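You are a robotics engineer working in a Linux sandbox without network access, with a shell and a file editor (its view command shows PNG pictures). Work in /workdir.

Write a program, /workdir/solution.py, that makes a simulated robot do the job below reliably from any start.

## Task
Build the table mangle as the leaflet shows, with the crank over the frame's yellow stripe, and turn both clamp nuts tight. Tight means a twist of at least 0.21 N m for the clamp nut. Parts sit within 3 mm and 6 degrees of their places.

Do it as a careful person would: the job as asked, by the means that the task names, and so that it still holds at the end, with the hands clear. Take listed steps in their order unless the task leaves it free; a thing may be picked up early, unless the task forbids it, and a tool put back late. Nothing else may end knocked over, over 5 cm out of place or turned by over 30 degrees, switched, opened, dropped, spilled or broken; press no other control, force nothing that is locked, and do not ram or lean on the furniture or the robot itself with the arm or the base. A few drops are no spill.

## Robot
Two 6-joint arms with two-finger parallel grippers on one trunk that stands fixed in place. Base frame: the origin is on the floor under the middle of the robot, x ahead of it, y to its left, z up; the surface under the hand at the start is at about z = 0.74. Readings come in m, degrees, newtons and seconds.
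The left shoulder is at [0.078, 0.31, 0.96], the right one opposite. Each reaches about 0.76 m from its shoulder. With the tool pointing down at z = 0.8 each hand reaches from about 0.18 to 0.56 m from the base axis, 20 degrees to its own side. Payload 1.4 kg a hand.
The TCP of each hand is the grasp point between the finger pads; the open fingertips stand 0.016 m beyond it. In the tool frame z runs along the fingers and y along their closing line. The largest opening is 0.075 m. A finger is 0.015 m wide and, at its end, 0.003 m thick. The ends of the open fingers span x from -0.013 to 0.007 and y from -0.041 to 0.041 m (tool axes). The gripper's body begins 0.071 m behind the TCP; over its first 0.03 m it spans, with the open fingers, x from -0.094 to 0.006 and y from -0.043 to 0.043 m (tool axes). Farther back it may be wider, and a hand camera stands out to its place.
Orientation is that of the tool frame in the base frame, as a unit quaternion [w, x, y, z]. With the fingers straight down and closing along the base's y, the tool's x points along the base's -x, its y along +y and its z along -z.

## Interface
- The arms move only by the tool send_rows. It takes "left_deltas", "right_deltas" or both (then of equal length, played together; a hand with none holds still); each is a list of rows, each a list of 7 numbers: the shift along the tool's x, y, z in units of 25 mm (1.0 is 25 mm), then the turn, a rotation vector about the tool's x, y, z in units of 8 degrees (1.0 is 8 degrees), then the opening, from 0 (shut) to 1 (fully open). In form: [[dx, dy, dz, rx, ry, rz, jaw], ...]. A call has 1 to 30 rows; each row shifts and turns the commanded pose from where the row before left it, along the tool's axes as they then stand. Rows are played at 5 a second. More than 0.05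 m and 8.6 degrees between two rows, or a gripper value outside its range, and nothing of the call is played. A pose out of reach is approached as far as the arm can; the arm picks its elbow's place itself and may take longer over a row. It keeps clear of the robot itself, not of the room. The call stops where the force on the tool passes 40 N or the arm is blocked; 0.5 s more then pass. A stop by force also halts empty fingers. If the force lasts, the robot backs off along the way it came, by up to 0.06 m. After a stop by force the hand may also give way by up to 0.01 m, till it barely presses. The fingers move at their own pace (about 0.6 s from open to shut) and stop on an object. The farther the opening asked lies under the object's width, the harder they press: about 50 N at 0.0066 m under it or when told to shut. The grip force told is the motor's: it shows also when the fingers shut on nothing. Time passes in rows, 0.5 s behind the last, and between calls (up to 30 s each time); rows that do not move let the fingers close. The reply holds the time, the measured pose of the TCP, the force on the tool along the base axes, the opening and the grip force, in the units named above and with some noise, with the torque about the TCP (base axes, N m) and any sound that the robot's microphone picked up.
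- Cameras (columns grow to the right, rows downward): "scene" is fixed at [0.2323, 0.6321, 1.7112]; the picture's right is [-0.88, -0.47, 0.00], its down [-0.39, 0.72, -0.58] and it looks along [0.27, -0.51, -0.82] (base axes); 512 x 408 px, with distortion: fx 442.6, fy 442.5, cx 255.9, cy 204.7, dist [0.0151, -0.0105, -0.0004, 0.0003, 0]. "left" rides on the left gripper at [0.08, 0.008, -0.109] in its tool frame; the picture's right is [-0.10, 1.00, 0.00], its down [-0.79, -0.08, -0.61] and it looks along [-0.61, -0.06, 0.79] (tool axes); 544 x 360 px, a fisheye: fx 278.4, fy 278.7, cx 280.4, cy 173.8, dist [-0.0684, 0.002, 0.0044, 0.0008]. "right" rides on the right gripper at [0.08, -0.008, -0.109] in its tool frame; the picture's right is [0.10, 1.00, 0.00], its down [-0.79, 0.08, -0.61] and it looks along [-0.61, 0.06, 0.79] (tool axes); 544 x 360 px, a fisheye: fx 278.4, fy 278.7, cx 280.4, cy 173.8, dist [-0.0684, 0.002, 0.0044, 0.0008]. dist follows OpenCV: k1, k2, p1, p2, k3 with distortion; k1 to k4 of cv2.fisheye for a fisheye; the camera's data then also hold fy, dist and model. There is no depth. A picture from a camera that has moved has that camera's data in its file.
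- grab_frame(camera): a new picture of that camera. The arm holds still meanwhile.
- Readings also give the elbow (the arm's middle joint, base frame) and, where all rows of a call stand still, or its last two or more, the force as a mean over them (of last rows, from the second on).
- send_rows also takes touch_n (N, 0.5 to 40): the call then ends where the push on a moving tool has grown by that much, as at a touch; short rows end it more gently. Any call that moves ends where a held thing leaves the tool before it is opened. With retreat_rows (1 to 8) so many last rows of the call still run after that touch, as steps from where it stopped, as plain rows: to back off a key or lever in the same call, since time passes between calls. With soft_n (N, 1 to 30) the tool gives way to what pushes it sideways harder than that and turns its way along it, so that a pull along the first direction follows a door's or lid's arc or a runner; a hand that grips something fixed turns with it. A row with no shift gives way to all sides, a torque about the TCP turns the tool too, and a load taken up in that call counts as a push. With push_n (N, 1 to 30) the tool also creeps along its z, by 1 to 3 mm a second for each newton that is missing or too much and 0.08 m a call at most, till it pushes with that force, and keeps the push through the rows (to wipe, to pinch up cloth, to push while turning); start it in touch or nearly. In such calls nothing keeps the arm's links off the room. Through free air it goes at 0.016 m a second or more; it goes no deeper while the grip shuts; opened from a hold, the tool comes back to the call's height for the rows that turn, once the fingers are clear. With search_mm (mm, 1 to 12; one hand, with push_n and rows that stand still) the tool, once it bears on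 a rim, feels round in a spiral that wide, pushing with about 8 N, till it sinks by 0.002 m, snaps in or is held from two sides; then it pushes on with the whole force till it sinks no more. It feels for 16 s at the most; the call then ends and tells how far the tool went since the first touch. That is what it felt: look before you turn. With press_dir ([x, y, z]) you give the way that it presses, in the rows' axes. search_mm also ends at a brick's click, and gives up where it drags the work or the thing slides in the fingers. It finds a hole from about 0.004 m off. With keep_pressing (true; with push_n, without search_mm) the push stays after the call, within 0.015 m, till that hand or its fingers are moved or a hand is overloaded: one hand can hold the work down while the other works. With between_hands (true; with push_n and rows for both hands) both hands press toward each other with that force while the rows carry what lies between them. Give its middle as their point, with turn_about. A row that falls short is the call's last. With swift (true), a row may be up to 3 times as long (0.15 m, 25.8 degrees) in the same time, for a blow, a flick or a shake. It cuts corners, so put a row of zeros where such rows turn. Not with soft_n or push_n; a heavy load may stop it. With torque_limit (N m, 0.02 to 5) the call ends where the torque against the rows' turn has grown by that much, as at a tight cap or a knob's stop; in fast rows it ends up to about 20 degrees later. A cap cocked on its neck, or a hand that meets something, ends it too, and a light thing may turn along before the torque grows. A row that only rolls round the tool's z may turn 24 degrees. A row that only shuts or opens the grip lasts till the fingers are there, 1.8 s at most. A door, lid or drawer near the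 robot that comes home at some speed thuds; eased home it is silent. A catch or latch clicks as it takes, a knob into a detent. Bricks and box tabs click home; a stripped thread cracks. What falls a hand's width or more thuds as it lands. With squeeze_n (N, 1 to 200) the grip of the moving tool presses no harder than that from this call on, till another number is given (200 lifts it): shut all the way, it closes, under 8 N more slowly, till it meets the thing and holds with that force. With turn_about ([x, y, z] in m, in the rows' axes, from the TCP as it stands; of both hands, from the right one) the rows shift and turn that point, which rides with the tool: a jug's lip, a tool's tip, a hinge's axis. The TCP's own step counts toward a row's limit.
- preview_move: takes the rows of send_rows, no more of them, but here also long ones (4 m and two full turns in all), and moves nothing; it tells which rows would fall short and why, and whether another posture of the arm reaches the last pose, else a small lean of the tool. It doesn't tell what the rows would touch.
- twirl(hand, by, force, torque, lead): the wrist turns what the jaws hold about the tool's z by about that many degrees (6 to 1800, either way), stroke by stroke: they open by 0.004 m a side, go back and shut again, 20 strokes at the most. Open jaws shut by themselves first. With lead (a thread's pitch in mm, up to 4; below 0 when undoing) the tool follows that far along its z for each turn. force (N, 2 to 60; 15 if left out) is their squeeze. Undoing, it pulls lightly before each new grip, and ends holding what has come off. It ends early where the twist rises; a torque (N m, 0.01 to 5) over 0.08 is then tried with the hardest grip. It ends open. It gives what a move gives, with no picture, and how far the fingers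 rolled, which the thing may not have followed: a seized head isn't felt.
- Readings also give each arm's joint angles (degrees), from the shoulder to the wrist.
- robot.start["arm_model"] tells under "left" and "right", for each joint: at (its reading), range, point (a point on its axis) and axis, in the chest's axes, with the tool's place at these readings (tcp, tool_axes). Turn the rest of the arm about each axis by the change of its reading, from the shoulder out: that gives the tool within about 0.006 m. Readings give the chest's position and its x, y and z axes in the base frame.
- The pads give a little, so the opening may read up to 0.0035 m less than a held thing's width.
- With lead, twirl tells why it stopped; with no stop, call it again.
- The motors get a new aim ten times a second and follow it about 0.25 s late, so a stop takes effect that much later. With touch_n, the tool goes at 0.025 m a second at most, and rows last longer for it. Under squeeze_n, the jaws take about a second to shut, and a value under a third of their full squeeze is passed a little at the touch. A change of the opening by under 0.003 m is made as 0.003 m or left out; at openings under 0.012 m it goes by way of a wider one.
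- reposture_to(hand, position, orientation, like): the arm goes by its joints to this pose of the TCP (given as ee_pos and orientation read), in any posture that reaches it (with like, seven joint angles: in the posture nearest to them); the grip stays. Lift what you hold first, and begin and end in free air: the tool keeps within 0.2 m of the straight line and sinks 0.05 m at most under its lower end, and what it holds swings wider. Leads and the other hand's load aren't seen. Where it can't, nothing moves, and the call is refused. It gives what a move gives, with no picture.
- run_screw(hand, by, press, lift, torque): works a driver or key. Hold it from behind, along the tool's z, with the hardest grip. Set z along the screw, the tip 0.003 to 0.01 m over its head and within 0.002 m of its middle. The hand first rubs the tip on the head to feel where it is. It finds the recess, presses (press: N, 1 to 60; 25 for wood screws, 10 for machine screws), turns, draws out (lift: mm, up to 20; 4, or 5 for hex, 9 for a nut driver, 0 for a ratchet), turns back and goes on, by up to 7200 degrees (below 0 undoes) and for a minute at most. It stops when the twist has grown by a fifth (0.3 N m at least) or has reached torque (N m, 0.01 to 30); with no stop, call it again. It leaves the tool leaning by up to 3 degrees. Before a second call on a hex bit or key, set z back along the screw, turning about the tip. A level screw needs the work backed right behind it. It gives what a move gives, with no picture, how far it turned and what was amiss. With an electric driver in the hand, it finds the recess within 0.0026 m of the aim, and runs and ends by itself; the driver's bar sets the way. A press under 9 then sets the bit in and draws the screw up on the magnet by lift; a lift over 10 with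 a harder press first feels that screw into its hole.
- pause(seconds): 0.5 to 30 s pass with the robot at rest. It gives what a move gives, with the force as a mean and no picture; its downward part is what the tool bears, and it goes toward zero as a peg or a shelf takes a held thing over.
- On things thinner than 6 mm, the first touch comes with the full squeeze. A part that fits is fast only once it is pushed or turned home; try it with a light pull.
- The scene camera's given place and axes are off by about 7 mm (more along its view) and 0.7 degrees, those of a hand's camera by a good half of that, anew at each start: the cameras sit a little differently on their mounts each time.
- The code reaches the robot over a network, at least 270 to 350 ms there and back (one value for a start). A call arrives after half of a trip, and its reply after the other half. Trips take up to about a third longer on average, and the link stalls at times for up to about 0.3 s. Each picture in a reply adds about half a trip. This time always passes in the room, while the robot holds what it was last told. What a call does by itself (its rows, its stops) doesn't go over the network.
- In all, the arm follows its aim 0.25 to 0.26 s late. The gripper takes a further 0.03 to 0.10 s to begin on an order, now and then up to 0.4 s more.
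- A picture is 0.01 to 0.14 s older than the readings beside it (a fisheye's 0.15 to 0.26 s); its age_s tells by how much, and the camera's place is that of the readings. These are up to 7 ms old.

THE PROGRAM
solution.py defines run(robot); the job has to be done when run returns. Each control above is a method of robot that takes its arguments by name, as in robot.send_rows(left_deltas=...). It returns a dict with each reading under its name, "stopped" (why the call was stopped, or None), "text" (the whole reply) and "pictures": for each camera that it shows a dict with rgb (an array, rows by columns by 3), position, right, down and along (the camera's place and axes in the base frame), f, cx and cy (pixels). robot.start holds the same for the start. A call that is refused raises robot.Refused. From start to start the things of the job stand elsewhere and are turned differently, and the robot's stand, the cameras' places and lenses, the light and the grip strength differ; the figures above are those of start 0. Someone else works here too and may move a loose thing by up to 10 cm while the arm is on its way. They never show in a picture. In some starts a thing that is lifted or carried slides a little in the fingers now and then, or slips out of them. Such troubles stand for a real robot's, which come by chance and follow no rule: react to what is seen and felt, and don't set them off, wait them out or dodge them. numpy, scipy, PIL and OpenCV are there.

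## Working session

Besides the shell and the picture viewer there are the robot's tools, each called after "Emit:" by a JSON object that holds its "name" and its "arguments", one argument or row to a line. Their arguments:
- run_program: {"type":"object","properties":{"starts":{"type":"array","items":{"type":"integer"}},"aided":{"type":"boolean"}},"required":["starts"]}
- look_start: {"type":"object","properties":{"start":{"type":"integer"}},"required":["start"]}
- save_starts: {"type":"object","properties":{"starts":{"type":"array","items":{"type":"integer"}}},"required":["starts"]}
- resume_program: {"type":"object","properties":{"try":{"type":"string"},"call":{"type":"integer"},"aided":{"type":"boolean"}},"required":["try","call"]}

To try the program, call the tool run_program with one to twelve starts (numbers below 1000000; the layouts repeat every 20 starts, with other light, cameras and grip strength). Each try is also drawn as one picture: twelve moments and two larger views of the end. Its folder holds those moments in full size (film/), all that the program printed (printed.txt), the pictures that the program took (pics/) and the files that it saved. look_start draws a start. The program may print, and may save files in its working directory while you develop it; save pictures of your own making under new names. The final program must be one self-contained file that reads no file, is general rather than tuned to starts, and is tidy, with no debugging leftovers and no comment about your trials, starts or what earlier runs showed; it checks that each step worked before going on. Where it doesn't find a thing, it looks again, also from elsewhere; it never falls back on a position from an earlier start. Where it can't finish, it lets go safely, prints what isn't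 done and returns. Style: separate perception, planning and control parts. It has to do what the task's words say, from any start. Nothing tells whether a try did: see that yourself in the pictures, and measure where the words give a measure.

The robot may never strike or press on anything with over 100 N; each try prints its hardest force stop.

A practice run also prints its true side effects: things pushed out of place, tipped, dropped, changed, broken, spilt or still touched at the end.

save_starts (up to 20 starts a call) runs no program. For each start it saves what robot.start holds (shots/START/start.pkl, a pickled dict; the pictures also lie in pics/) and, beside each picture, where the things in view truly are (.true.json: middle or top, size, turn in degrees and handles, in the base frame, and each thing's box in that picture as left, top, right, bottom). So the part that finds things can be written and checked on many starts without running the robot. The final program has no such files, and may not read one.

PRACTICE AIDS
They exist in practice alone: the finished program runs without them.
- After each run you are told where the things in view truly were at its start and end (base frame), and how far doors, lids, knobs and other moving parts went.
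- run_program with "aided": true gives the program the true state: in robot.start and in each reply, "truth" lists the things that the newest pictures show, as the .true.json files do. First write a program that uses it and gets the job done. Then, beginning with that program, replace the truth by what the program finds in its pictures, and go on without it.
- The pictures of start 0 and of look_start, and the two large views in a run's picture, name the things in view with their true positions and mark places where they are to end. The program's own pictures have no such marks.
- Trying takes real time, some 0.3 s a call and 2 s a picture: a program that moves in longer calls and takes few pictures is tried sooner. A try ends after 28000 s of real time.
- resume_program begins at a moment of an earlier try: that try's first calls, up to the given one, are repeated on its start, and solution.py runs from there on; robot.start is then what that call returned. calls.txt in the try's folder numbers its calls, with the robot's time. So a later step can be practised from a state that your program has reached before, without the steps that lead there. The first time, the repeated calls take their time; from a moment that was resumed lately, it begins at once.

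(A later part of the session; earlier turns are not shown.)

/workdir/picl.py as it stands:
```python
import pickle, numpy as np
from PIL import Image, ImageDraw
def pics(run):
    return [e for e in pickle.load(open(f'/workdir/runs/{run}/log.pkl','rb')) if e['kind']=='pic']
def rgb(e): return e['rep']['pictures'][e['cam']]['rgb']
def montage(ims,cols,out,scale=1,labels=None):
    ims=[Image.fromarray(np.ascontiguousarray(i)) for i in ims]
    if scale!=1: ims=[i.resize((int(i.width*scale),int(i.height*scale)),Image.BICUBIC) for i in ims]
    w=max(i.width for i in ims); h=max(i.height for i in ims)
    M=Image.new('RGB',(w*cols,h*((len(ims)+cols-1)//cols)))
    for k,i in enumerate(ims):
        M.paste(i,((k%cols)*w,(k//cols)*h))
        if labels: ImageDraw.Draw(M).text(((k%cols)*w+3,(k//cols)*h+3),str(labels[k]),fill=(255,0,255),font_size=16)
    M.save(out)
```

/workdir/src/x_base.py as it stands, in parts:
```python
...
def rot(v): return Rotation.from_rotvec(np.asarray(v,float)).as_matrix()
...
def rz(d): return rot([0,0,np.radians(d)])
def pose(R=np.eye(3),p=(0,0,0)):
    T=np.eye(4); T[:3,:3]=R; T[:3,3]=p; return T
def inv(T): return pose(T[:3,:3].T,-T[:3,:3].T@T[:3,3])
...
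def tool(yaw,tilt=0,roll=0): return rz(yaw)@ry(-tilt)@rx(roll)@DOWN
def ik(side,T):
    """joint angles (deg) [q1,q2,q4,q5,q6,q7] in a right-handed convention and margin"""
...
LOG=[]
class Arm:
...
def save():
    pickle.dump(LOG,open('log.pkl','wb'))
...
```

View /workdir/v/a.png

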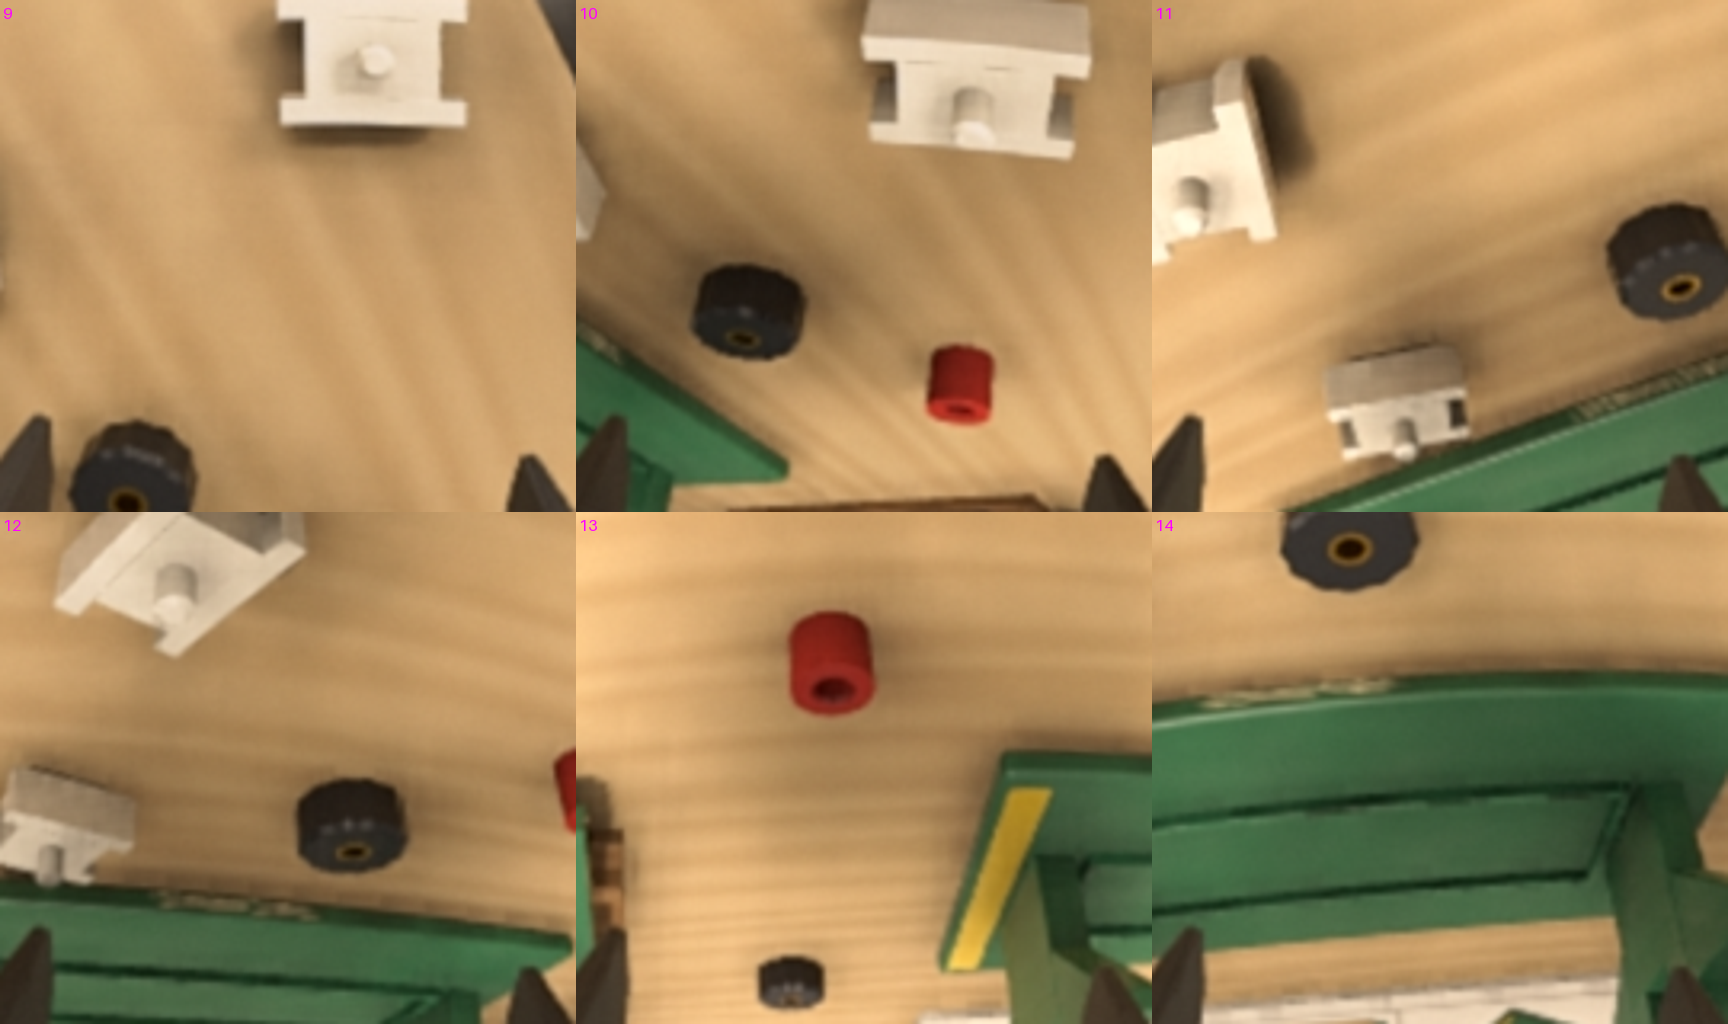

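View /workdir/v/b.png

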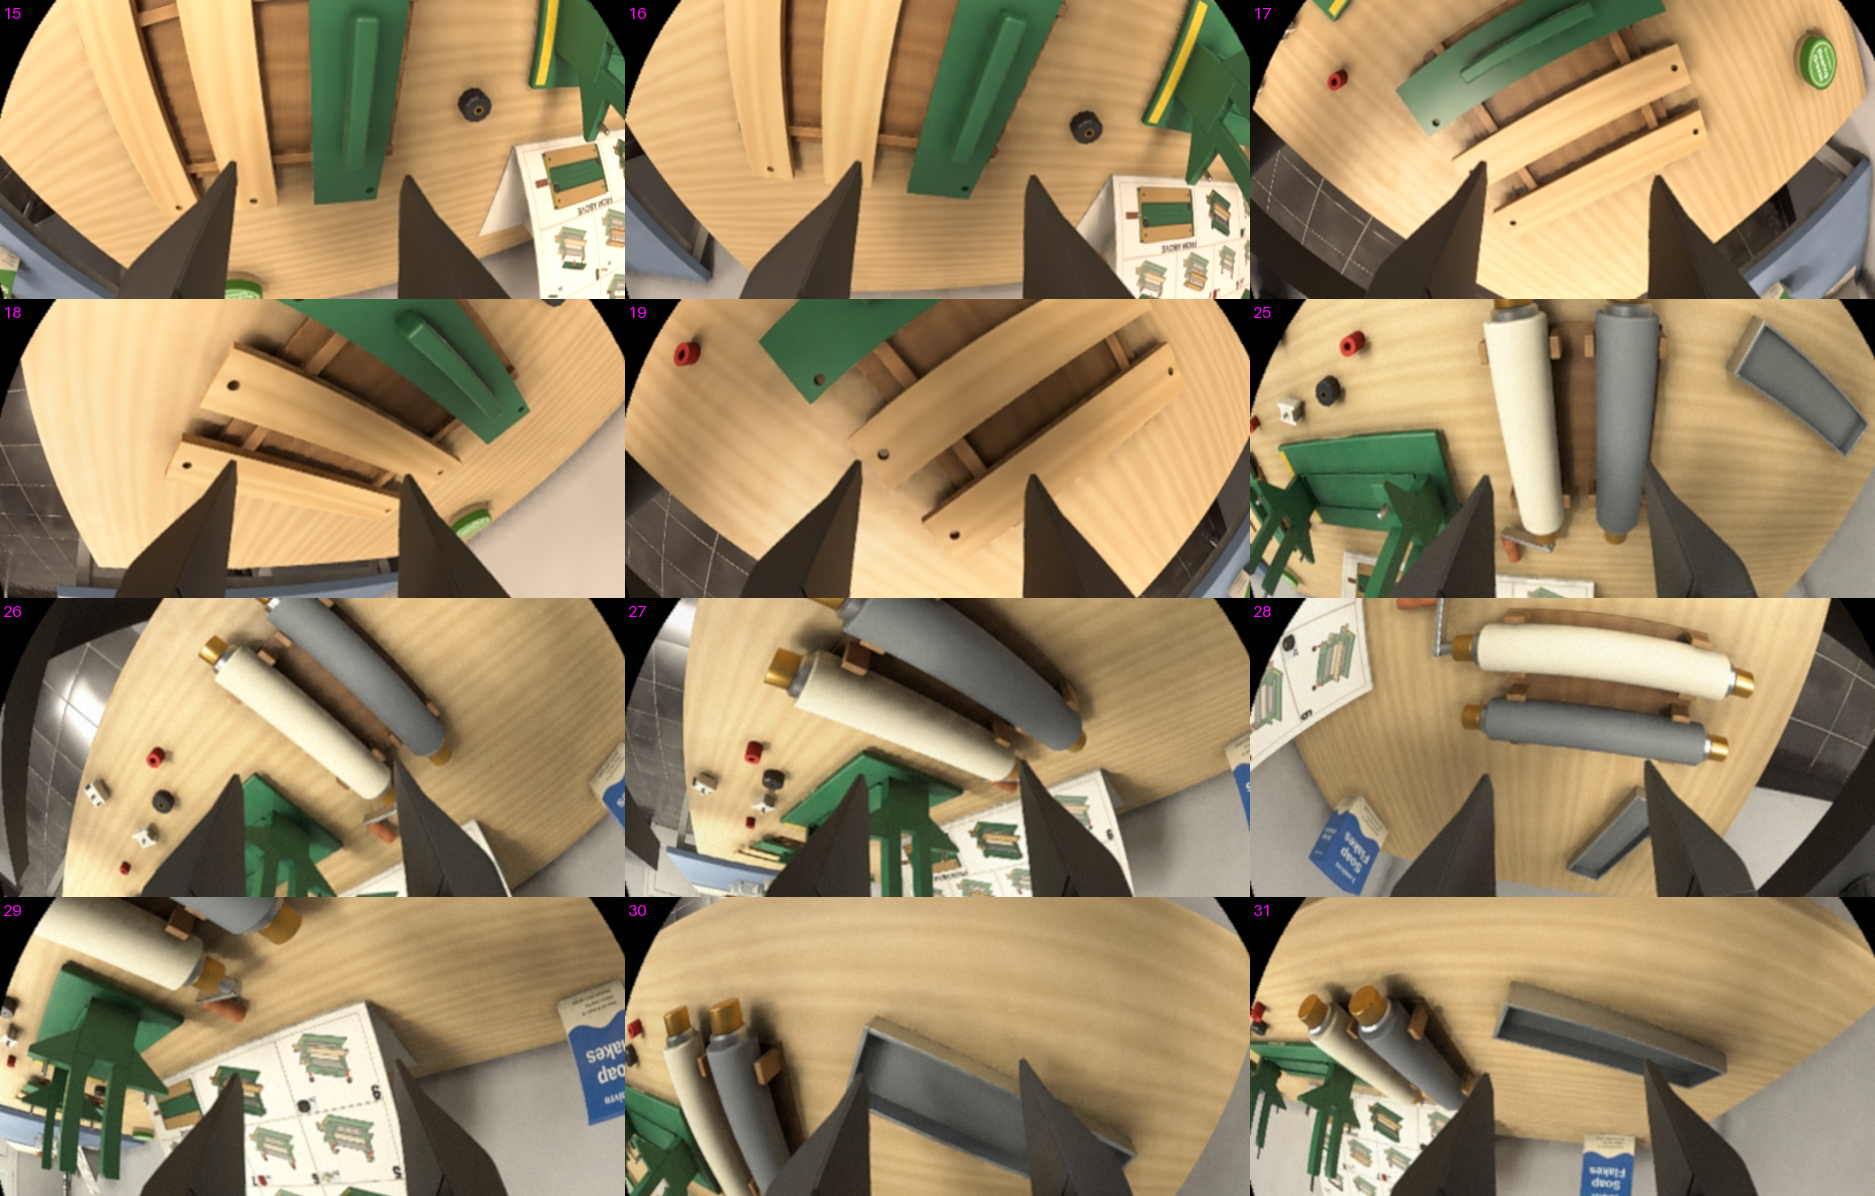

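```bash
cd /workdir; cat >> picl.py <<'E'
def zoom(im,box,s,gamma=1.0,step=20):
    l,t,r,b=box; a=(255*(im[t:b,l:r]/255.)**gamma).astype(np.uint8)
    I=Image.fromarray(a).resize(((r-l)*s,(b-t)*s),Image.BICUBIC); d=ImageDraw.Draw(I)
    for x in range((l//step+1)*step,r,step):
        X=(x-l+.5)*s; d.line([(X,0),(X,8)],fill=(255,0,255)); d.text((X+2,8),str(x),fill=(255,0,255))
        for y in range((t//step+1)*step,b,step): Y=(y-t+.5)*s; d.ellipse([X-1,Y-1,X+1,Y+1],fill=(255,0,255))
    for y in range((t//step+1)*step,b,step): Y=(y-t+.5)*s; d.text((2,Y-5),str(y),fill=(255,0,255))
    return np.array(I)
E
python3 -c "
from picl import *
P=pics('004_start12')
montage([zoom(rgb(P[7]),(180,10,360,275),5,0.7),zoom(rgb(P[5]),(190,0,400,225),5,0.7)],2,'v/a.png')
montage([zoom(rgb(P[2]),(210,0,460,200),5,0.7)],1,'v/b.png')
"
```

```text
(no output)
```

View /workdir/v/a.png

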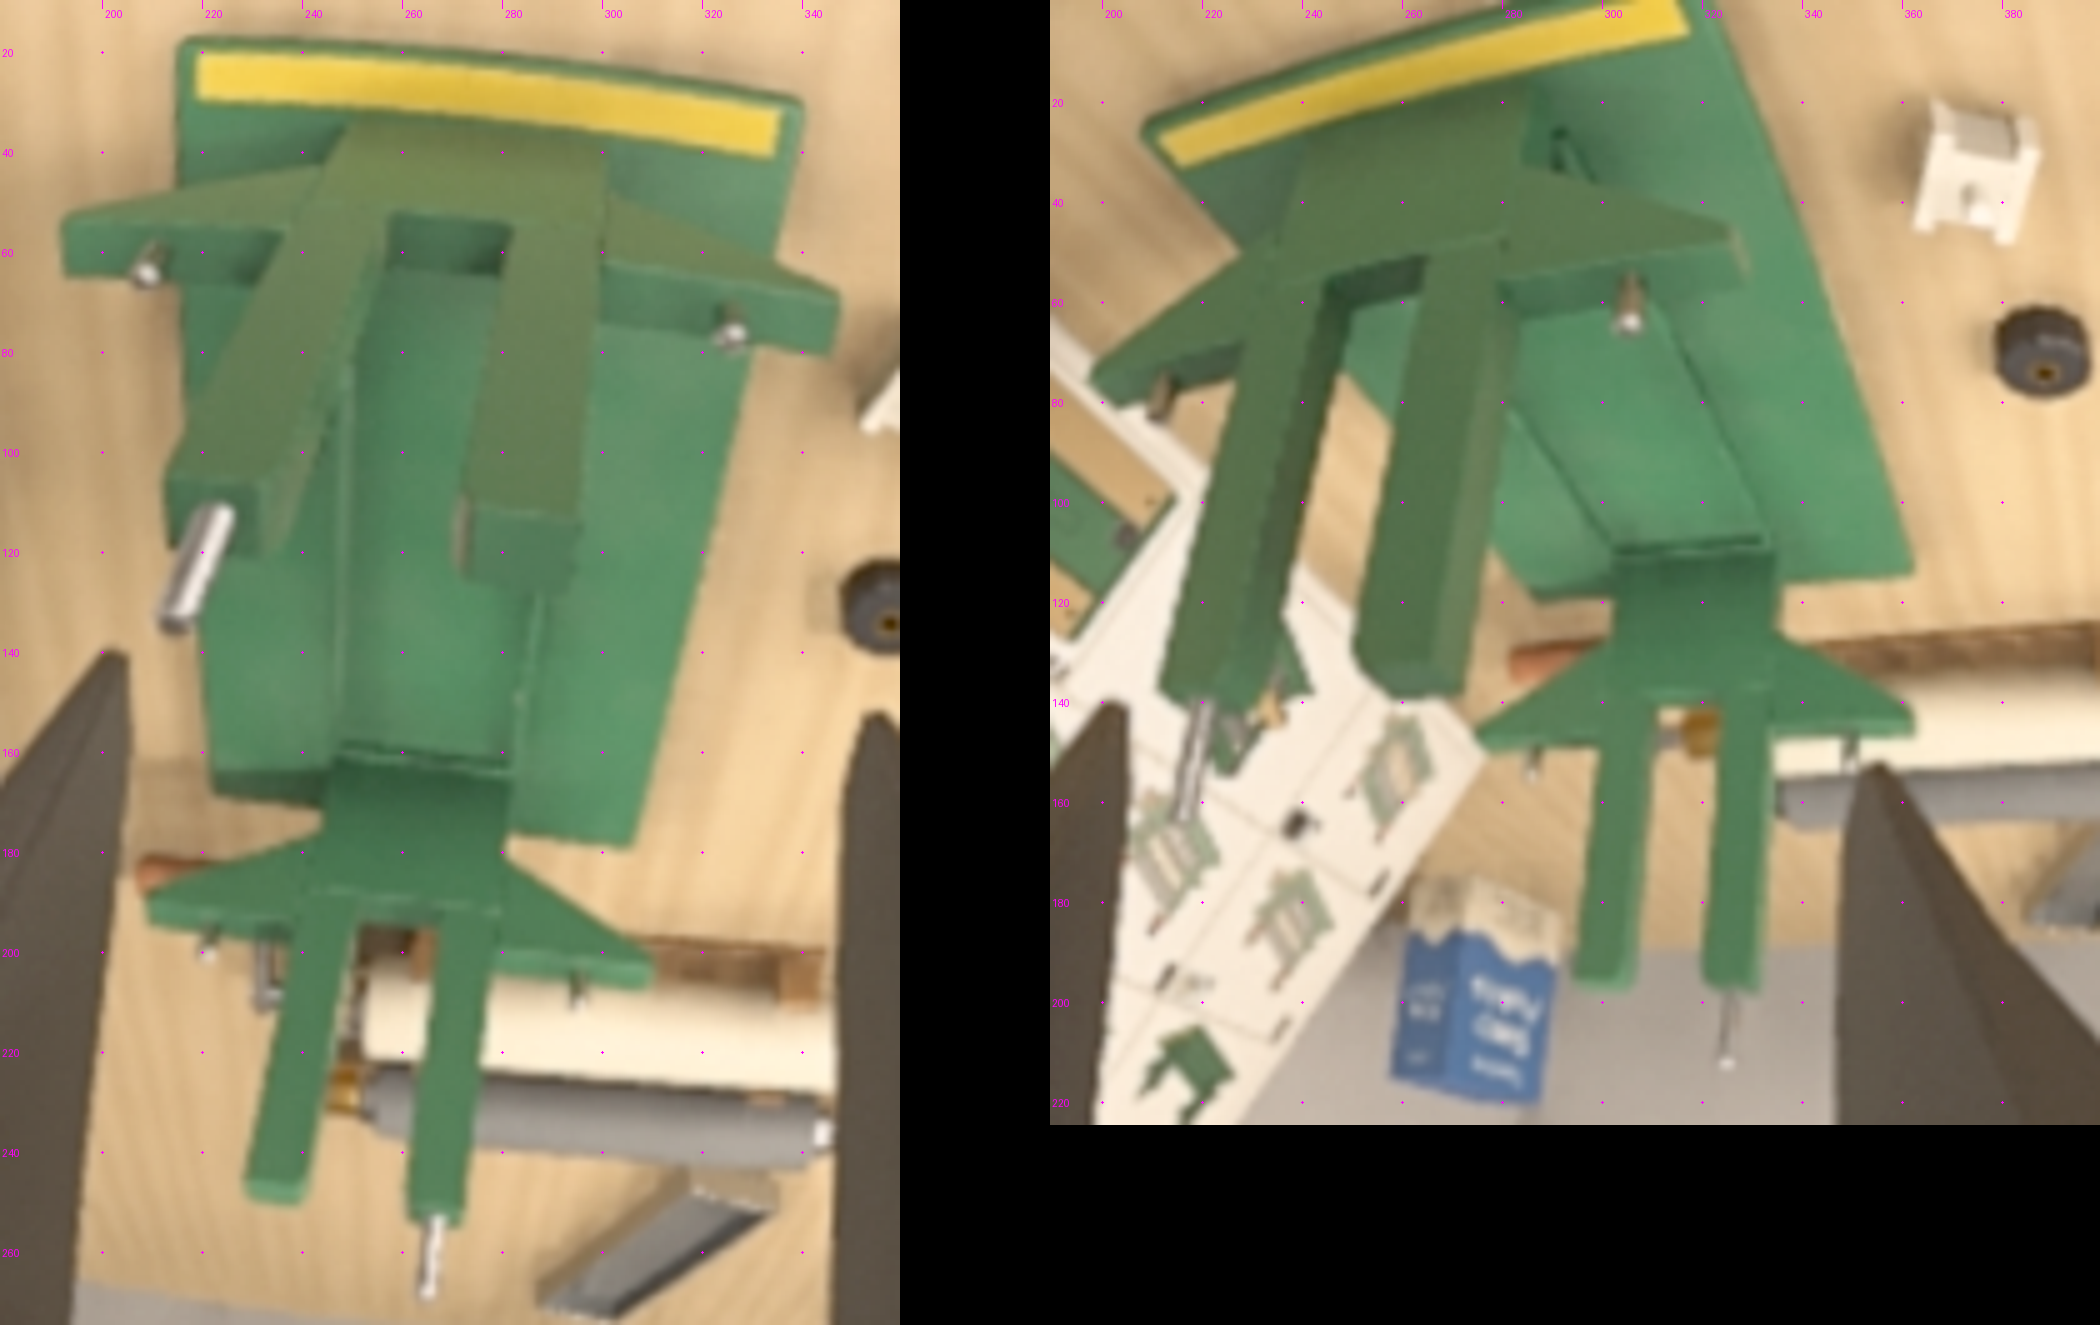

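View /workdir/v/b.png

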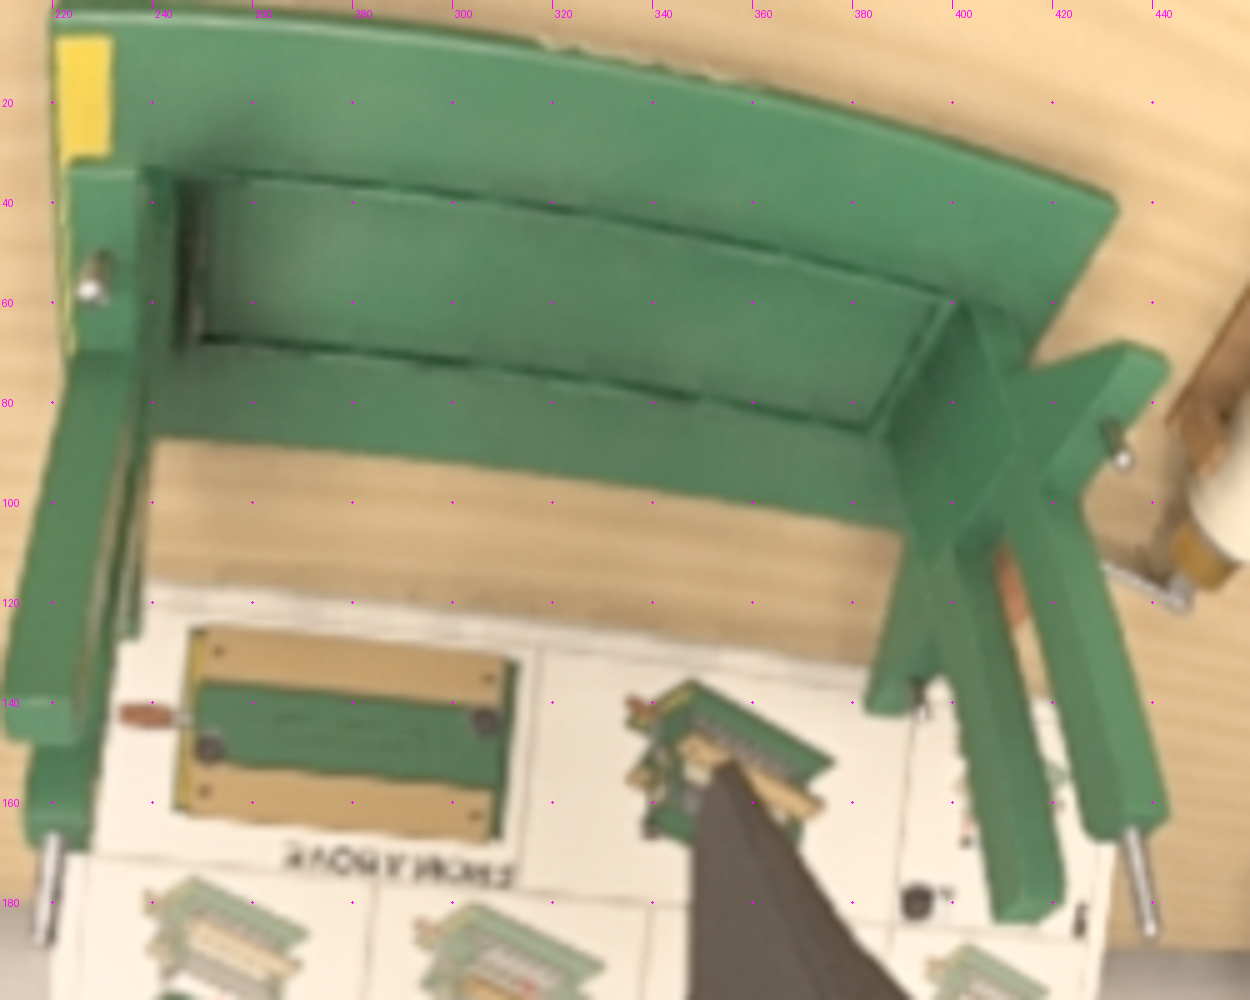

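```bash
cd /workdir; cat > t2.py <<'E'
exec(open('src/x_base.py').read())
from picl import *
from scipy.optimize import least_squares
P=pics('004_start12')
obs={7:[('hx,hy,bz',215.5,18.5),('hx,-hy,bz',340,30.5),('-hx,hy,bz',222,168.5),('-hx,-hy,bz',306,179),('xo,wy,wz',192,54),('xi,wy,wz',193,64.5),('xo,-wy,wz',347.5,70),('xi,-wy,wz',346,80.5),('xc,py,qz',208.7,64),('xc,-py,qz',326,76),('xc,ty,.192',214,134),('xo,sy,sz',257.5,52),('xo,-sy,sz',282,54),('xi,-sy,sz',279.5,64.5),('xo,-cy,pz',296,113),('xi,-cy,pz',294.5,128),('xo,cy,pz',212.5,105),('-xo,wy,wz',209,194),('-xo,-wy,wz',310,207),('-xc,py,qz',221,200),('-xc,-py,qz',295,210),('-xc,-ty,.192',265,268),('-xi,cy,bz',246,161),('-xi,-cy,bz',282,165)],
5:[('hx,hy,bz',208,25),('-hx,-hy,bz',362,114),('-hx,hy,bz',287,119.5),('xo,-wy,wz',326,47),('xi,-wy,wz',329.5,56.5),('xc,-py,qz',305.5,64),('xc,py,qz',211,82),('xc,ty,.192',216,163),('-xc,-ty,.192',325,212),('-xc,py,qz',286,155),('-xc,-py,qz',349,153),('xo,sy,sz',244,55),('xo,-sy,sz',265,50),('xo,cy,pz',211.5,137),('xi,-cy,pz',272,138.5)],
2:[('-hx,-hy,bz',433,41),('xc,-py,qz',227.5,57),('-xc,-py,qz',434,91),('xc,ty,.192',218,187.5),('-xc,-ty,.192',440,186),('xo,-wy,wz',224,33),('xi,-wy,wz',237,33),('-xo,-wy,wz',443,73),('-xi,-wy,wz',435,69),('xo,-cy,pz',210.5,139.5),('xi,-cy,pz',224.5,139.5),('rx,ry,bz',249,66.5),('-rx,ry,bz',383,85)]}
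init=dict(hy=.07,bz=.008,xo=.118,xi=.104,wy=.078,wz=.08,py=.056,qz=.09,ty=.02,sy=.012,sz=.08,cy=.03,pz=.17,rx=.095,ry=.025)
F=pose(rz(-94),[0.501,-0.086,0.74])
def camT(p): return pose(np.c_[p['right'],p['down'],p['along']],p['position'])
def proj(p,X):
    r=np.hypot(X[:,0],X[:,1]); th=np.arctan2(r,X[:,2]); k=p['dist']; td=th*(1+k[0]*th**2+k[1]*th**4+k[2]*th**6+k[3]*th**8)
    return np.c_[p['f']*X[:,0]*td/r+p['cx'],p['fy']*X[:,1]*td/r+p['cy']]
def res(x):
    d=dict(zip(init,x)); d['hx']=.135; d['xc']=(d['xo']+d['xi'])/2; out=[]
    for k,(i,o) in enumerate(obs.items()):
        p=P[i]['rep']['pictures']['right']; e=x[len(init)+6*k:][:6]
        T=inv(camT(p)@pose(rot(e[:3]),e[3:]))@F
        X=np.array([eval(a,d) for a,_,_ in o])@T[:3,:3].T+T[:3,3]
        out+=[(proj(p,X)-np.array([a[1:] for a in o])).ravel(),e[3:]*10]
    return np.concatenate(out)
r=least_squares(res,np.r_[list(init.values()),np.zeros(18)])
print({k:round(v*1000,1) for k,v in zip(init,r.x.tolist())}); print(r.fun.std())
e=r.x[len(init):].reshape(-1,6); print(np.c_[np.degrees(e[:,:3]),e[:,3:]*1000])
E
python3 t2.py
cat > src/e3.py <<'E'
def run(robot):
    a=Arm(robot,'right')
    import io,contextlib
    try:
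      with contextlib.redirect_stdout(io.StringIO()) as f:
        T0=pose(tool(30,10),[0.36,-0.25,0.90])
        def go(T,**kw):
            a.go(T,**kw); LOG[-1]['cmd']=T.copy()
        go(T0); go(T0)
        for ax in range(3):
            for d in list(range(2,13,2))+list(range(10,-13,-2))+list(range(-10,1,2)):
                T=T0.copy(); T[ax,3]+=d*0.001; go(T)
        for ax in range(3):
            for d in [.5,1,1.5,2,2.5,2,1.5,1,.5,0,-.5,-1,-1.5,-2,-1,0]:
                w=np.zeros(3); w[ax]=np.radians(d); go(pose(rot(w)@T0[:3,:3],T0[:3,3]))
        rng=np.random.default_rng(0)
        for i in range(30):
            go(pose(rot(rng.normal(0,.05,3))@T0[:3,:3],T0[:3,3]+rng.normal(0,.015,3)))
        go(T0)
    finally: save()
E
cat src/x_base.py src/e3.py > solution.py
```

```text
{'hy': 74.2, 'bz': 8.5, 'xo': 117.6, 'xi': 105.0, 'wy': 78.5, 'wz': 80.0, 'py': 56.6, 'qz': 92.2, 'ty': 22.5, 'sy': 12.2, 'sz': 68.2, 'cy': 30.0, 'pz': 168.2, 'rx': 98.5, 'ry': 31.5}
0.46747611456707366
[[-0.2601 -1.7353 -4.0938  2.7432  3.3913  4.6023]
 [-1.4309 -0.293  -4.8602 -0.3254  1.0776  0.936 ]
 [-4.4495  1.3266  0.7746  3.1914 -5.1277 -1.5136]]
```

Emit:
{"name": "run_program", "arguments": {
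  "starts": [0]
}}

```text
start 0: the program ran to its end; ended at 161 s after 153 calls; force stops 0; side effects: none; picture: runs/005_start0/film.png
truly, at the start (base frame, m): mangle frame middle [0.555, 0.059, 0.836], turned -93.0 degrees; crank roller middle [0.548, 0.279, 0.759], turned 8.0 degrees; pressure roller middle [0.503, 0.362, 0.766], turned 8.0 degrees; drip pan middle [0.616, 0.486, 0.75], turned 22.0 degrees; mangle top bar middle [0.573, -0.191, 0.766], turned 5.0 degrees; bearing block middle [0.343, 0.248, 0.753], turned 43.0 degrees; feed board middle [0.515, -0.384, 0.758], turned 12.0 degrees; rubber spring middle [0.488, -0.118, 0.748], turned -55.0 degrees; bearing block middle [0.359, 0.038, 0.753], turned -136.0 degrees; feed board middle [0.499, -0.311, 0.758], turned 12.0 degrees; rubber spring middle [0.426, 0.033, 0.748], turned 116.0 degrees; clamp nut middle [0.371, -0.098, 0.747], turned -85.0 degrees; clamp nut middle [0.327, -0.163, 0.747], turned -124.0 degrees; ribbed board middle [0.497, -0.301, 0.747], turned -78.0 degrees; roller rest middle [0.508, 0.327, 0.754], turned -82.0 degrees
truly, at the end (base frame, m): mangle frame middle [0.555, 0.059, 0.836], turned -93.0 degrees; crank roller middle [0.548, 0.279, 0.759], turned 8.0 degrees; pressure roller middle [0.503, 0.362, 0.766], turned 8.0 degrees; drip pan middle [0.616, 0.486, 0.75], turned 22.0 degrees; mangle top bar middle [0.573, -0.191, 0.766], turned 5.0 degrees; bearing block middle [0.343, 0.248, 0.753], turned 43.0 degrees; feed board middle [0.515, -0.384, 0.758], turned 12.0 degrees; rubber spring middle [0.488, -0.118, 0.748], turned -55.0 degrees; bearing block middle [0.359, 0.038, 0.753], turned -136.0 degrees; feed board middle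 [0.499, -0.311, 0.758], turned 12.0 degrees; rubber spring middle [0.426, 0.033, 0.748], turned 116.0 degrees; clamp nut middle [0.371, -0.098, 0.747], turned -85.0 degrees; clamp nut middle [0.327, -0.163, 0.747], turned -124.0 degrees; ribbed board middle [0.497, -0.301, 0.747], turned -78.0 degrees; roller rest middle [0.508, 0.327, 0.754], turned -82.0 degrees
```

```bash
cd /workdir; cat > t3.py <<'E'
exec(open('src/x_base.py').read())
import sys
L=pickle.load(open(f'runs/{sys.argv[1]}/log.pkl','rb'))
np.set_printoptions(precision=2)
for k,e in enumerate(L):
    if 'cmd' not in e: continue
    r=e['rep']; q=r['right_orientation']; T=pose(Rotation.from_quat([*q[1:],q[0]]).as_matrix(),r['right_ee_pos'])
    qc=ik('right',e['cmd'])[0]; qm=ik('right',T)[0]
    if k==0: q0=qc; T0=e['cmd']
    if k<52 or k in range(74,106) or k>140: print(k,'%5.1f %5.1f %5.1f'%tuple((e['cmd'][:3,3]-T0[:3,3])*1000),'| %5.1f %5.1f %5.1f |'%tuple((T[:3,3]-T0[:3,3])*1000),' '.join('%5.2f'%x for x in qc-q0),'|',' '.join('%5.2f'%x for x in qm-qc))
E
python3 t3.py 005_start0
```

```text
0   0.0   0.0   0.0 |   2.5   1.7  -0.2 |  0.00  0.00  0.00  0.00  0.00  0.00 |  0.27  1.22 -1.40  0.87 -0.17 -0.35
1   0.0   0.0   0.0 |   2.5   1.6  -0.6 |  0.00  0.00  0.00  0.00  0.00  0.00 |  0.26  1.24 -1.33  0.78 -0.16 -0.24
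2   2.0   0.0   0.0 |   2.7   1.0  -1.0 | -0.06  0.41 -0.49  0.08  0.01  0.06 |  0.22  0.76 -0.67  0.49 -0.13 -0.06
3   4.0   0.0   0.0 |   3.7  -0.1  -0.9 | -0.13  0.82 -0.98  0.17  0.02  0.13 |  0.11  0.41 -0.27  0.33 -0.23 -0.08
4   6.0   0.0   0.0 |   3.7   0.0  -0.9 | -0.19  1.23 -1.48  0.26  0.03  0.19 |  0.19  0.00  0.22  0.24 -0.25 -0.16
5   8.0   0.0   0.0 |   4.2   0.1  -0.5 | -0.25  1.65 -1.98  0.35  0.04  0.25 |  0.20 -0.43  0.65  0.13 -0.11 -0.04
6  10.0   0.0   0.0 |   7.0   0.3  -0.1 | -0.32  2.06 -2.48  0.44  0.05  0.31 |  0.26 -0.40  0.51  0.11 -0.23 -0.10
7  12.0   0.0   0.0 |   9.1   0.8   0.3 | -0.38  2.47 -2.99  0.54  0.06  0.37 |  0.34 -0.48  0.53  0.06 -0.23 -0.18
8  10.0   0.0   0.0 |   9.1   0.7   0.4 | -0.32  2.06 -2.48  0.44  0.05  0.31 |  0.26 -0.08  0.01  0.18 -0.22 -0.10
9   8.0   0.0   0.0 |   9.0   0.9   0.5 | -0.25  1.65 -1.98  0.35  0.04  0.25 |  0.17  0.22 -0.38  0.18 -0.08 -0.03
10   6.0   0.0   0.0 |   8.7   0.7   0.2 | -0.19  1.23 -1.48  0.26  0.03  0.19 |  0.15  0.67 -0.86  0.30 -0.20  0.01
11   4.0   0.0   0.0 |   4.5  -0.3  -1.4 | -0.13  0.82 -0.98  0.17  0.02  0.13 |  0.06  0.69 -0.49  0.38 -0.22  0.11
12   2.0   0.0   0.0 |   2.4  -0.3  -1.5 | -0.06  0.41 -0.49  0.08  0.01  0.06 |  0.07  0.68 -0.45  0.35 -0.22  0.10
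13   0.0   0.0   0.0 |  -0.2  -0.4  -1.3 |  0.00  0.00  0.00  0.00  0.00  0.00 |  0.02  0.55 -0.34  0.38 -0.09  0.25
14  -2.0   0.0   0.0 |  -3.0  -0.4  -1.3 |  0.07 -0.41  0.49 -0.08 -0.01 -0.06 |  0.04  0.38 -0.14  0.35 -0.10  0.23
15  -4.0   0.0   0.0 |  -4.1  -0.2  -1.3 |  0.13 -0.82  0.97 -0.16 -0.02 -0.13 |  0.05  0.58 -0.36  0.38 -0.10  0.22
16  -6.0   0.0   0.0 |  -4.8  -0.7  -0.4 |  0.20 -1.24  1.45 -0.23 -0.03 -0.20 | -0.09  0.67 -0.68  0.50 -0.07  0.36
17  -8.0   0.0   0.0 |  -7.5  -0.8  -1.0 |  0.27 -1.65  1.93 -0.30 -0.04 -0.26 | -0.07  0.76 -0.64  0.59 -0.09  0.35
18 -10.0   0.0   0.0 |  -9.9  -1.8  -1.7 |  0.34 -2.06  2.41 -0.37 -0.05 -0.33 | -0.24  0.69 -0.39  0.42 -0.06  0.52
19 -12.0   0.0   0.0 | -11.3  -1.6  -1.0 |  0.40 -2.48  2.88 -0.43 -0.07 -0.40 | -0.22  0.67 -0.53  0.47 -0.04  0.60
20 -10.0   0.0   0.0 | -11.3  -2.1  -1.2 |  0.34 -2.06  2.41 -0.37 -0.05 -0.33 | -0.25  0.36 -0.12  0.48 -0.06  0.52
21  -8.0   0.0   0.0 | -10.9  -2.1  -1.5 |  0.27 -1.65  1.93 -0.30 -0.04 -0.26 | -0.14 -0.16  0.55  0.09 -0.17  0.42
22  -6.0   0.0   0.0 |  -9.8  -2.0  -0.3 |  0.20 -1.24  1.45 -0.23 -0.03 -0.20 | -0.17 -0.52  0.68  0.21 -0.05  0.32
23  -4.0   0.0   0.0 |  -7.2  -1.4  -0.7 |  0.13 -0.82  0.97 -0.16 -0.02 -0.13 | -0.09 -0.45  0.69  0.01 -0.06  0.24
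24  -2.0   0.0   0.0 |  -5.7  -1.0  -1.1 |  0.07 -0.41  0.49 -0.08 -0.01 -0.06 |  0.02 -0.41  0.75  0.03 -0.07  0.25
25   0.0   0.0   0.0 |  -2.4  -0.5  -0.2 |  0.00  0.00  0.00  0.00  0.00  0.00 |  0.05 -0.39  0.51  0.02 -0.06  0.21
26   0.0   2.0   0.0 |  -2.5   0.2  -0.1 |  0.35  0.07 -0.08 -0.01 -0.06 -0.35 | -0.17 -0.46  0.57  0.04 -0.03  0.43
27   0.0   4.0   0.0 |  -2.2   2.1   0.0 |  0.71  0.15 -0.17 -0.01 -0.12 -0.70 | -0.20 -0.41  0.49  0.07 -0.02  0.45
28   0.0   6.0   0.0 |  -2.1   2.7  -0.1 |  1.06  0.22 -0.26 -0.02 -0.17 -1.05 | -0.45 -0.44  0.55  0.06  0.02  0.70
29   0.0   8.0   0.0 |  -2.1   4.6   0.0 |  1.41  0.30 -0.35 -0.03 -0.23 -1.40 | -0.53 -0.55  0.65 -0.04  0.16  0.77
30   0.0  10.0   0.0 |  -2.7   6.8  -0.5 |  1.76  0.38 -0.45 -0.03 -0.29 -1.74 | -0.46 -0.43  0.63  0.09  0.13  0.71
31   0.0  12.0   0.0 |  -2.3   9.2  -0.6 |  2.11  0.47 -0.55 -0.03 -0.35 -2.09 | -0.46 -0.32  0.53  0.09  0.25  0.70
32   0.0  10.0   0.0 |  -2.2   9.1  -0.5 |  1.76  0.38 -0.45 -0.03 -0.29 -1.74 | -0.14 -0.33  0.51 -0.02  0.20  0.37
33   0.0   8.0   0.0 |  -1.9   8.1  -0.4 |  1.41  0.30 -0.35 -0.03 -0.23 -1.40 |  0.08 -0.24  0.38 -0.00  0.04  0.06
34   0.0   6.0   0.0 |  -1.7   7.5  -0.3 |  1.06  0.22 -0.26 -0.02 -0.17 -1.05 |  0.32 -0.15  0.25  0.02  0.00 -0.18
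35   0.0   4.0   0.0 |  -1.5   5.6  -0.4 |  0.71  0.15 -0.17 -0.01 -0.12 -0.70 |  0.33 -0.10  0.22  0.01 -0.00 -0.18
36   0.0   2.0   0.0 |  -0.6   2.9  -0.4 |  0.35  0.07 -0.08 -0.01 -0.06 -0.35 |  0.22  0.05  0.04  0.03 -0.11 -0.18
37   0.0   0.0   0.0 |  -0.3   1.0  -0.5 |  0.00  0.00  0.00  0.00  0.00  0.00 |  0.30  0.11 -0.01  0.01 -0.23 -0.14
38   0.0  -2.0   0.0 |   0.4  -1.4  -0.4 | -0.36 -0.07  0.08  0.01  0.06  0.35 |  0.21  0.23 -0.18  0.06 -0.21 -0.05
39   0.0  -4.0   0.0 |   0.7  -3.5  -0.6 | -0.71 -0.13  0.16  0.02  0.12  0.70 |  0.18  0.30 -0.21  0.02 -0.21 -0.02
40   0.0  -6.0   0.0 |   1.1  -5.8  -0.2 | -1.07 -0.20  0.23  0.03  0.17  1.06 |  0.04  0.26 -0.26  0.01 -0.07 -0.01
41   0.0  -8.0   0.0 |   1.6  -7.6  -0.5 | -1.43 -0.26  0.30  0.04  0.23  1.41 |  0.12  0.27 -0.20 -0.19 -0.18 -0.08
42   0.0 -10.0   0.0 |   1.8  -9.3  -0.2 | -1.78 -0.32  0.37  0.05  0.29  1.76 |  0.17  0.30 -0.31 -0.12 -0.19 -0.13
43   0.0 -12.0   0.0 |   1.8 -10.3  -0.4 | -2.14 -0.37  0.43  0.07  0.35  2.12 |  0.36  0.34 -0.31 -0.17 -0.21 -0.21
44   0.0 -10.0   0.0 |   1.9  -9.5  -0.5 | -1.78 -0.32  0.37  0.05  0.29  1.76 |  0.14  0.34 -0.28 -0.18 -0.18  0.01
45   0.0  -8.0   0.0 |   1.7  -8.6  -0.4 | -1.43 -0.26  0.30  0.04  0.23  1.41 | -0.03  0.35 -0.31 -0.02 -0.14  0.43
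46   0.0  -6.0   0.0 |   1.6  -8.4  -0.4 | -1.07 -0.20  0.23  0.03  0.17  1.06 | -0.42  0.29 -0.25  0.01  0.02  0.66
47   0.0  -4.0   0.0 |   1.2  -7.0  -0.5 | -0.71 -0.13  0.16  0.02  0.12  0.70 | -0.52  0.20 -0.11 -0.03  0.03  0.66
48   0.0  -2.0   0.0 |   0.8  -4.0  -0.3 | -0.36 -0.07  0.08  0.01  0.06  0.35 | -0.39  0.14 -0.09  0.01  0.12  0.52
49   0.0   0.0   0.0 |   0.4  -2.1  -0.5 |  0.00  0.00  0.00  0.00  0.00  0.00 | -0.40  0.06  0.04 -0.05  0.12  0.53
50   0.0   0.0   2.0 |  -0.1  -2.1  -0.4 |  0.00 -0.13 -0.32  0.45  0.00  0.00 | -0.37  0.18  0.35 -0.36  0.12  0.61
51   0.0   0.0   4.0 |  -1.8  -2.5  -0.2 |  0.00 -0.26 -0.65  0.90  0.00  0.00 | -0.37  0.24  0.72 -0.44  0.09  0.63
74   0.0   0.0   0.0 |  -1.1  -1.4  -4.8 | -0.27 -0.08  0.08 -0.08  0.53  0.18 |  0.01  0.66  0.37 -0.32 -0.35  0.32
75   0.0   0.0   0.0 |  -1.5  -0.3  -5.0 | -0.53 -0.15  0.17 -0.16  1.06  0.36 |  0.16  0.65  0.43 -0.37 -0.30 -0.01
76   0.0   0.0   0.0 |  -1.5  -0.1  -4.7 | -0.80 -0.23  0.25 -0.24  1.59  0.54 |  0.27  0.64  0.37 -0.30 -0.46 -0.07
77   0.0   0.0   0.0 |  -1.4   0.0  -4.8 | -1.07 -0.30  0.33 -0.32  2.12  0.72 |  0.17  0.81  0.19 -0.15 -0.27 -0.18
78   0.0   0.0   0.0 |  -1.4  -0.1  -4.7 | -1.33 -0.36  0.41 -0.40  2.65  0.91 |  0.15  0.81  0.17 -0.12 -0.31 -0.34
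79   0.0   0.0   0.0 |  -1.3  -0.2  -4.7 | -1.07 -0.30  0.33 -0.32  2.12  0.72 | -0.08  0.75  0.24 -0.21  0.11 -0.19
80   0.0   0.0   0.0 |  -1.9  -0.2  -4.5 | -0.80 -0.23  0.25 -0.24  1.59  0.54 | -0.19  0.62  0.34 -0.16  0.38 -0.03
81   0.0   0.0   0.0 |  -1.8  -0.5  -4.5 | -0.53 -0.15  0.17 -0.16  1.06  0.36 | -0.26  0.62  0.34 -0.17  0.42  0.10
82   0.0   0.0   0.0 |  -1.4  -0.9  -4.4 | -0.27 -0.08  0.08 -0.08  0.53  0.18 | -0.41  0.58  0.36 -0.25  0.60  0.31
83   0.0   0.0   0.0 |  -1.4  -0.7  -4.4 |  0.00  0.00  0.00  0.00  0.00  0.00 | -0.45  0.46  0.49 -0.39  0.77  0.43
84   0.0   0.0   0.0 |  -1.9  -0.5  -4.1 |  0.27  0.08 -0.09  0.08 -0.53 -0.18 | -0.33  0.42  0.47 -0.24  0.67  0.50
85   0.0   0.0   0.0 |  -1.7  -1.0  -4.0 |  0.53  0.17 -0.17  0.17 -1.06 -0.36 | -0.37  0.31  0.57 -0.37  0.60  0.62
86   0.0   0.0   0.0 |  -2.2  -0.7  -3.9 |  0.79  0.26 -0.26  0.26 -1.58 -0.55 | -0.28  0.20  0.68 -0.40  0.47  0.24
87   0.0   0.0   0.0 |  -2.3  -0.9  -3.8 |  1.06  0.35 -0.35  0.35 -2.11 -0.73 | -0.24  0.23  0.62 -0.29  0.39  0.42
88   0.0   0.0   0.0 |  -2.3  -0.5  -3.8 |  0.53  0.17 -0.17  0.17 -1.06 -0.36 |  0.03  0.37  0.48 -0.17 -0.07  0.02
89   0.0   0.0   0.0 |  -2.5   0.2  -3.8 |  0.00  0.00  0.00  0.00  0.00  0.00 |  0.25  0.58  0.24  0.10 -0.29 -0.21
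90   0.0   0.0   0.0 |  -2.5   0.2  -3.7 | -0.05  0.44 -0.52  0.57  0.10  0.03 |  0.30  0.03  0.86 -0.59 -0.38 -0.24
91   0.0   0.0   0.0 |  -2.1   0.5  -1.6 | -0.10  0.88 -1.04  1.15  0.19  0.07 |  0.26 -0.34  0.80 -0.51 -0.25 -0.31
92   0.0   0.0   0.0 |  -2.2   0.7  -0.6 | -0.14  1.32 -1.56  1.72  0.29  0.10 |  0.36 -0.56  0.82 -0.47 -0.37 -0.39
93   0.0   0.0   0.0 |  -1.9   0.7  -0.6 | -0.19  1.76 -2.08  2.30  0.38  0.14 |  0.42 -0.74  1.03 -0.77 -0.48 -0.31
94   0.0   0.0   0.0 |  -1.0  -0.7  -0.4 | -0.24  2.21 -2.60  2.87  0.47  0.17 | -0.04 -0.40  0.57 -0.40 -0.12 -0.10
95   0.0   0.0   0.0 |  -0.9  -0.7  -0.3 | -0.19  1.76 -2.08  2.30  0.38  0.14 | -0.10 -0.04  0.13  0.07 -0.02 -0.06
96   0.0   0.0   0.0 |  -0.9  -0.4  -0.3 | -0.14  1.32 -1.56  1.72  0.29  0.10 | -0.09  0.41 -0.40  0.64  0.07 -0.08
97   0.0   0.0   0.0 |  -0.3   0.3  -1.5 | -0.10  0.88 -1.04  1.15  0.19  0.07 |  0.01  0.55 -0.29  0.30  0.09 -0.07
98   0.0   0.0   0.0 |  -0.4   0.7  -1.0 | -0.05  0.44 -0.52  0.57  0.10  0.03 |  0.03  0.64 -0.52  0.59  0.21 -0.00
99   0.0   0.0   0.0 |   0.1   1.0  -1.5 |  0.00  0.00  0.00  0.00  0.00  0.00 |  0.06  0.81 -0.60  0.52  0.21 -0.06
100   0.0   0.0   0.0 |  -0.4   0.9  -1.1 |  0.05 -0.44  0.52 -0.57 -0.10 -0.03 | -0.01  0.80 -0.69  0.76  0.34  0.01
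101   0.0   0.0   0.0 |  -0.6   0.4  -0.6 |  0.10 -0.88  1.04 -1.15 -0.20 -0.07 | -0.15  0.84 -0.86  1.05  0.48  0.12
102   0.0   0.0   0.0 |  -0.1   0.1  -1.2 |  0.15 -1.31  1.56 -1.73 -0.29 -0.10 | -0.13  0.68 -0.52  0.54  0.29  0.08
103   0.0   0.0   0.0 |   0.4   0.3  -0.9 |  0.20 -1.75  2.08 -2.30 -0.39 -0.13 | -0.17  0.89 -0.85  0.80  0.42  0.12
104   0.0   0.0   0.0 |   0.2  -0.9  -0.7 |  0.10 -0.88  1.04 -1.15 -0.20 -0.07 | -0.23 -0.08  0.25 -0.32  0.12  0.08
105   0.0   0.0   0.0 |  -2.4  -1.4   0.5 |  0.00  0.00  0.00  0.00  0.00  0.00 | -0.21 -0.66  0.65 -0.08  0.09  0.12
141  10.9  12.7  17.5 |   5.2  14.1  12.3 |  1.15 -0.50 -3.52  1.70  2.05  2.59 |  0.67  0.36  0.75  0.19 -0.52 -0.59
142 -21.4  -2.0 -11.5 | -19.8  -0.1 -10.6 | -1.14 -1.83  4.95 -1.04  2.80  0.96 |  0.60  0.87 -1.22  0.96 -0.46 -0.01
143 -15.4 -15.6   4.0 | -17.1 -14.4   0.5 | -0.28 -2.62  2.29  1.77 -4.04 -0.74 |  0.03  0.78 -0.05  0.23  0.54  0.30
144  15.6  21.0  17.3 |  14.6  19.2  17.1 |  2.11  6.27 -11.72  8.79  1.45 -2.37 | -0.15 -0.54  0.72 -0.43 -0.15  0.40
145   6.4   5.6   5.7 |   8.5   6.2   8.8 |  3.82  5.62 -7.76  7.01 -6.17 -2.10 | -0.27  0.10 -0.92  0.60  0.56  0.06
146  -1.6 -12.1  16.2 |   0.1 -11.3  15.1 | -2.74 -2.72 -0.67  2.06  0.26 -2.81 |  0.42  0.90 -0.77  0.39 -0.50  0.29
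147  -7.7  -0.2 -22.3 |  -5.7   0.4 -17.5 |  0.53  0.49  4.83 -5.07 -1.24 -2.81 | -0.16 -0.60 -0.47  0.37  0.36  0.04
148 -36.0   7.7  -4.5 | -30.4   6.7  -3.7 |  2.21 -7.27  9.20 -2.73 -0.18 -5.67 | -0.20  0.57 -0.78 -0.32 -0.37  0.16
149  -0.7   1.3 -22.3 |  -5.3   3.2 -19.0 |  1.34  1.18  4.02 -5.37 -0.96  4.08 |  0.35 -0.86  0.22  0.93  0.25 -0.30
150   0.7  13.7   5.6 |  -1.1  14.7   5.7 | -0.18  1.98 -3.63  3.66  5.53  2.46 |  0.52 -0.51  0.57 -0.25 -0.51  0.07
151  15.4 -29.0  -3.6 |  15.2 -26.2   1.2 | -6.52  2.18 -1.80 -0.88  2.05  1.98 |  0.34 -0.64 -0.36  0.64  0.36  0.10
152   0.0   0.0   0.0 |   3.0   1.1  -1.4 |  0.00  0.00  0.00  0.00  0.00  0.00 | -0.05  0.78 -0.61 -0.13  0.29  0.05
```

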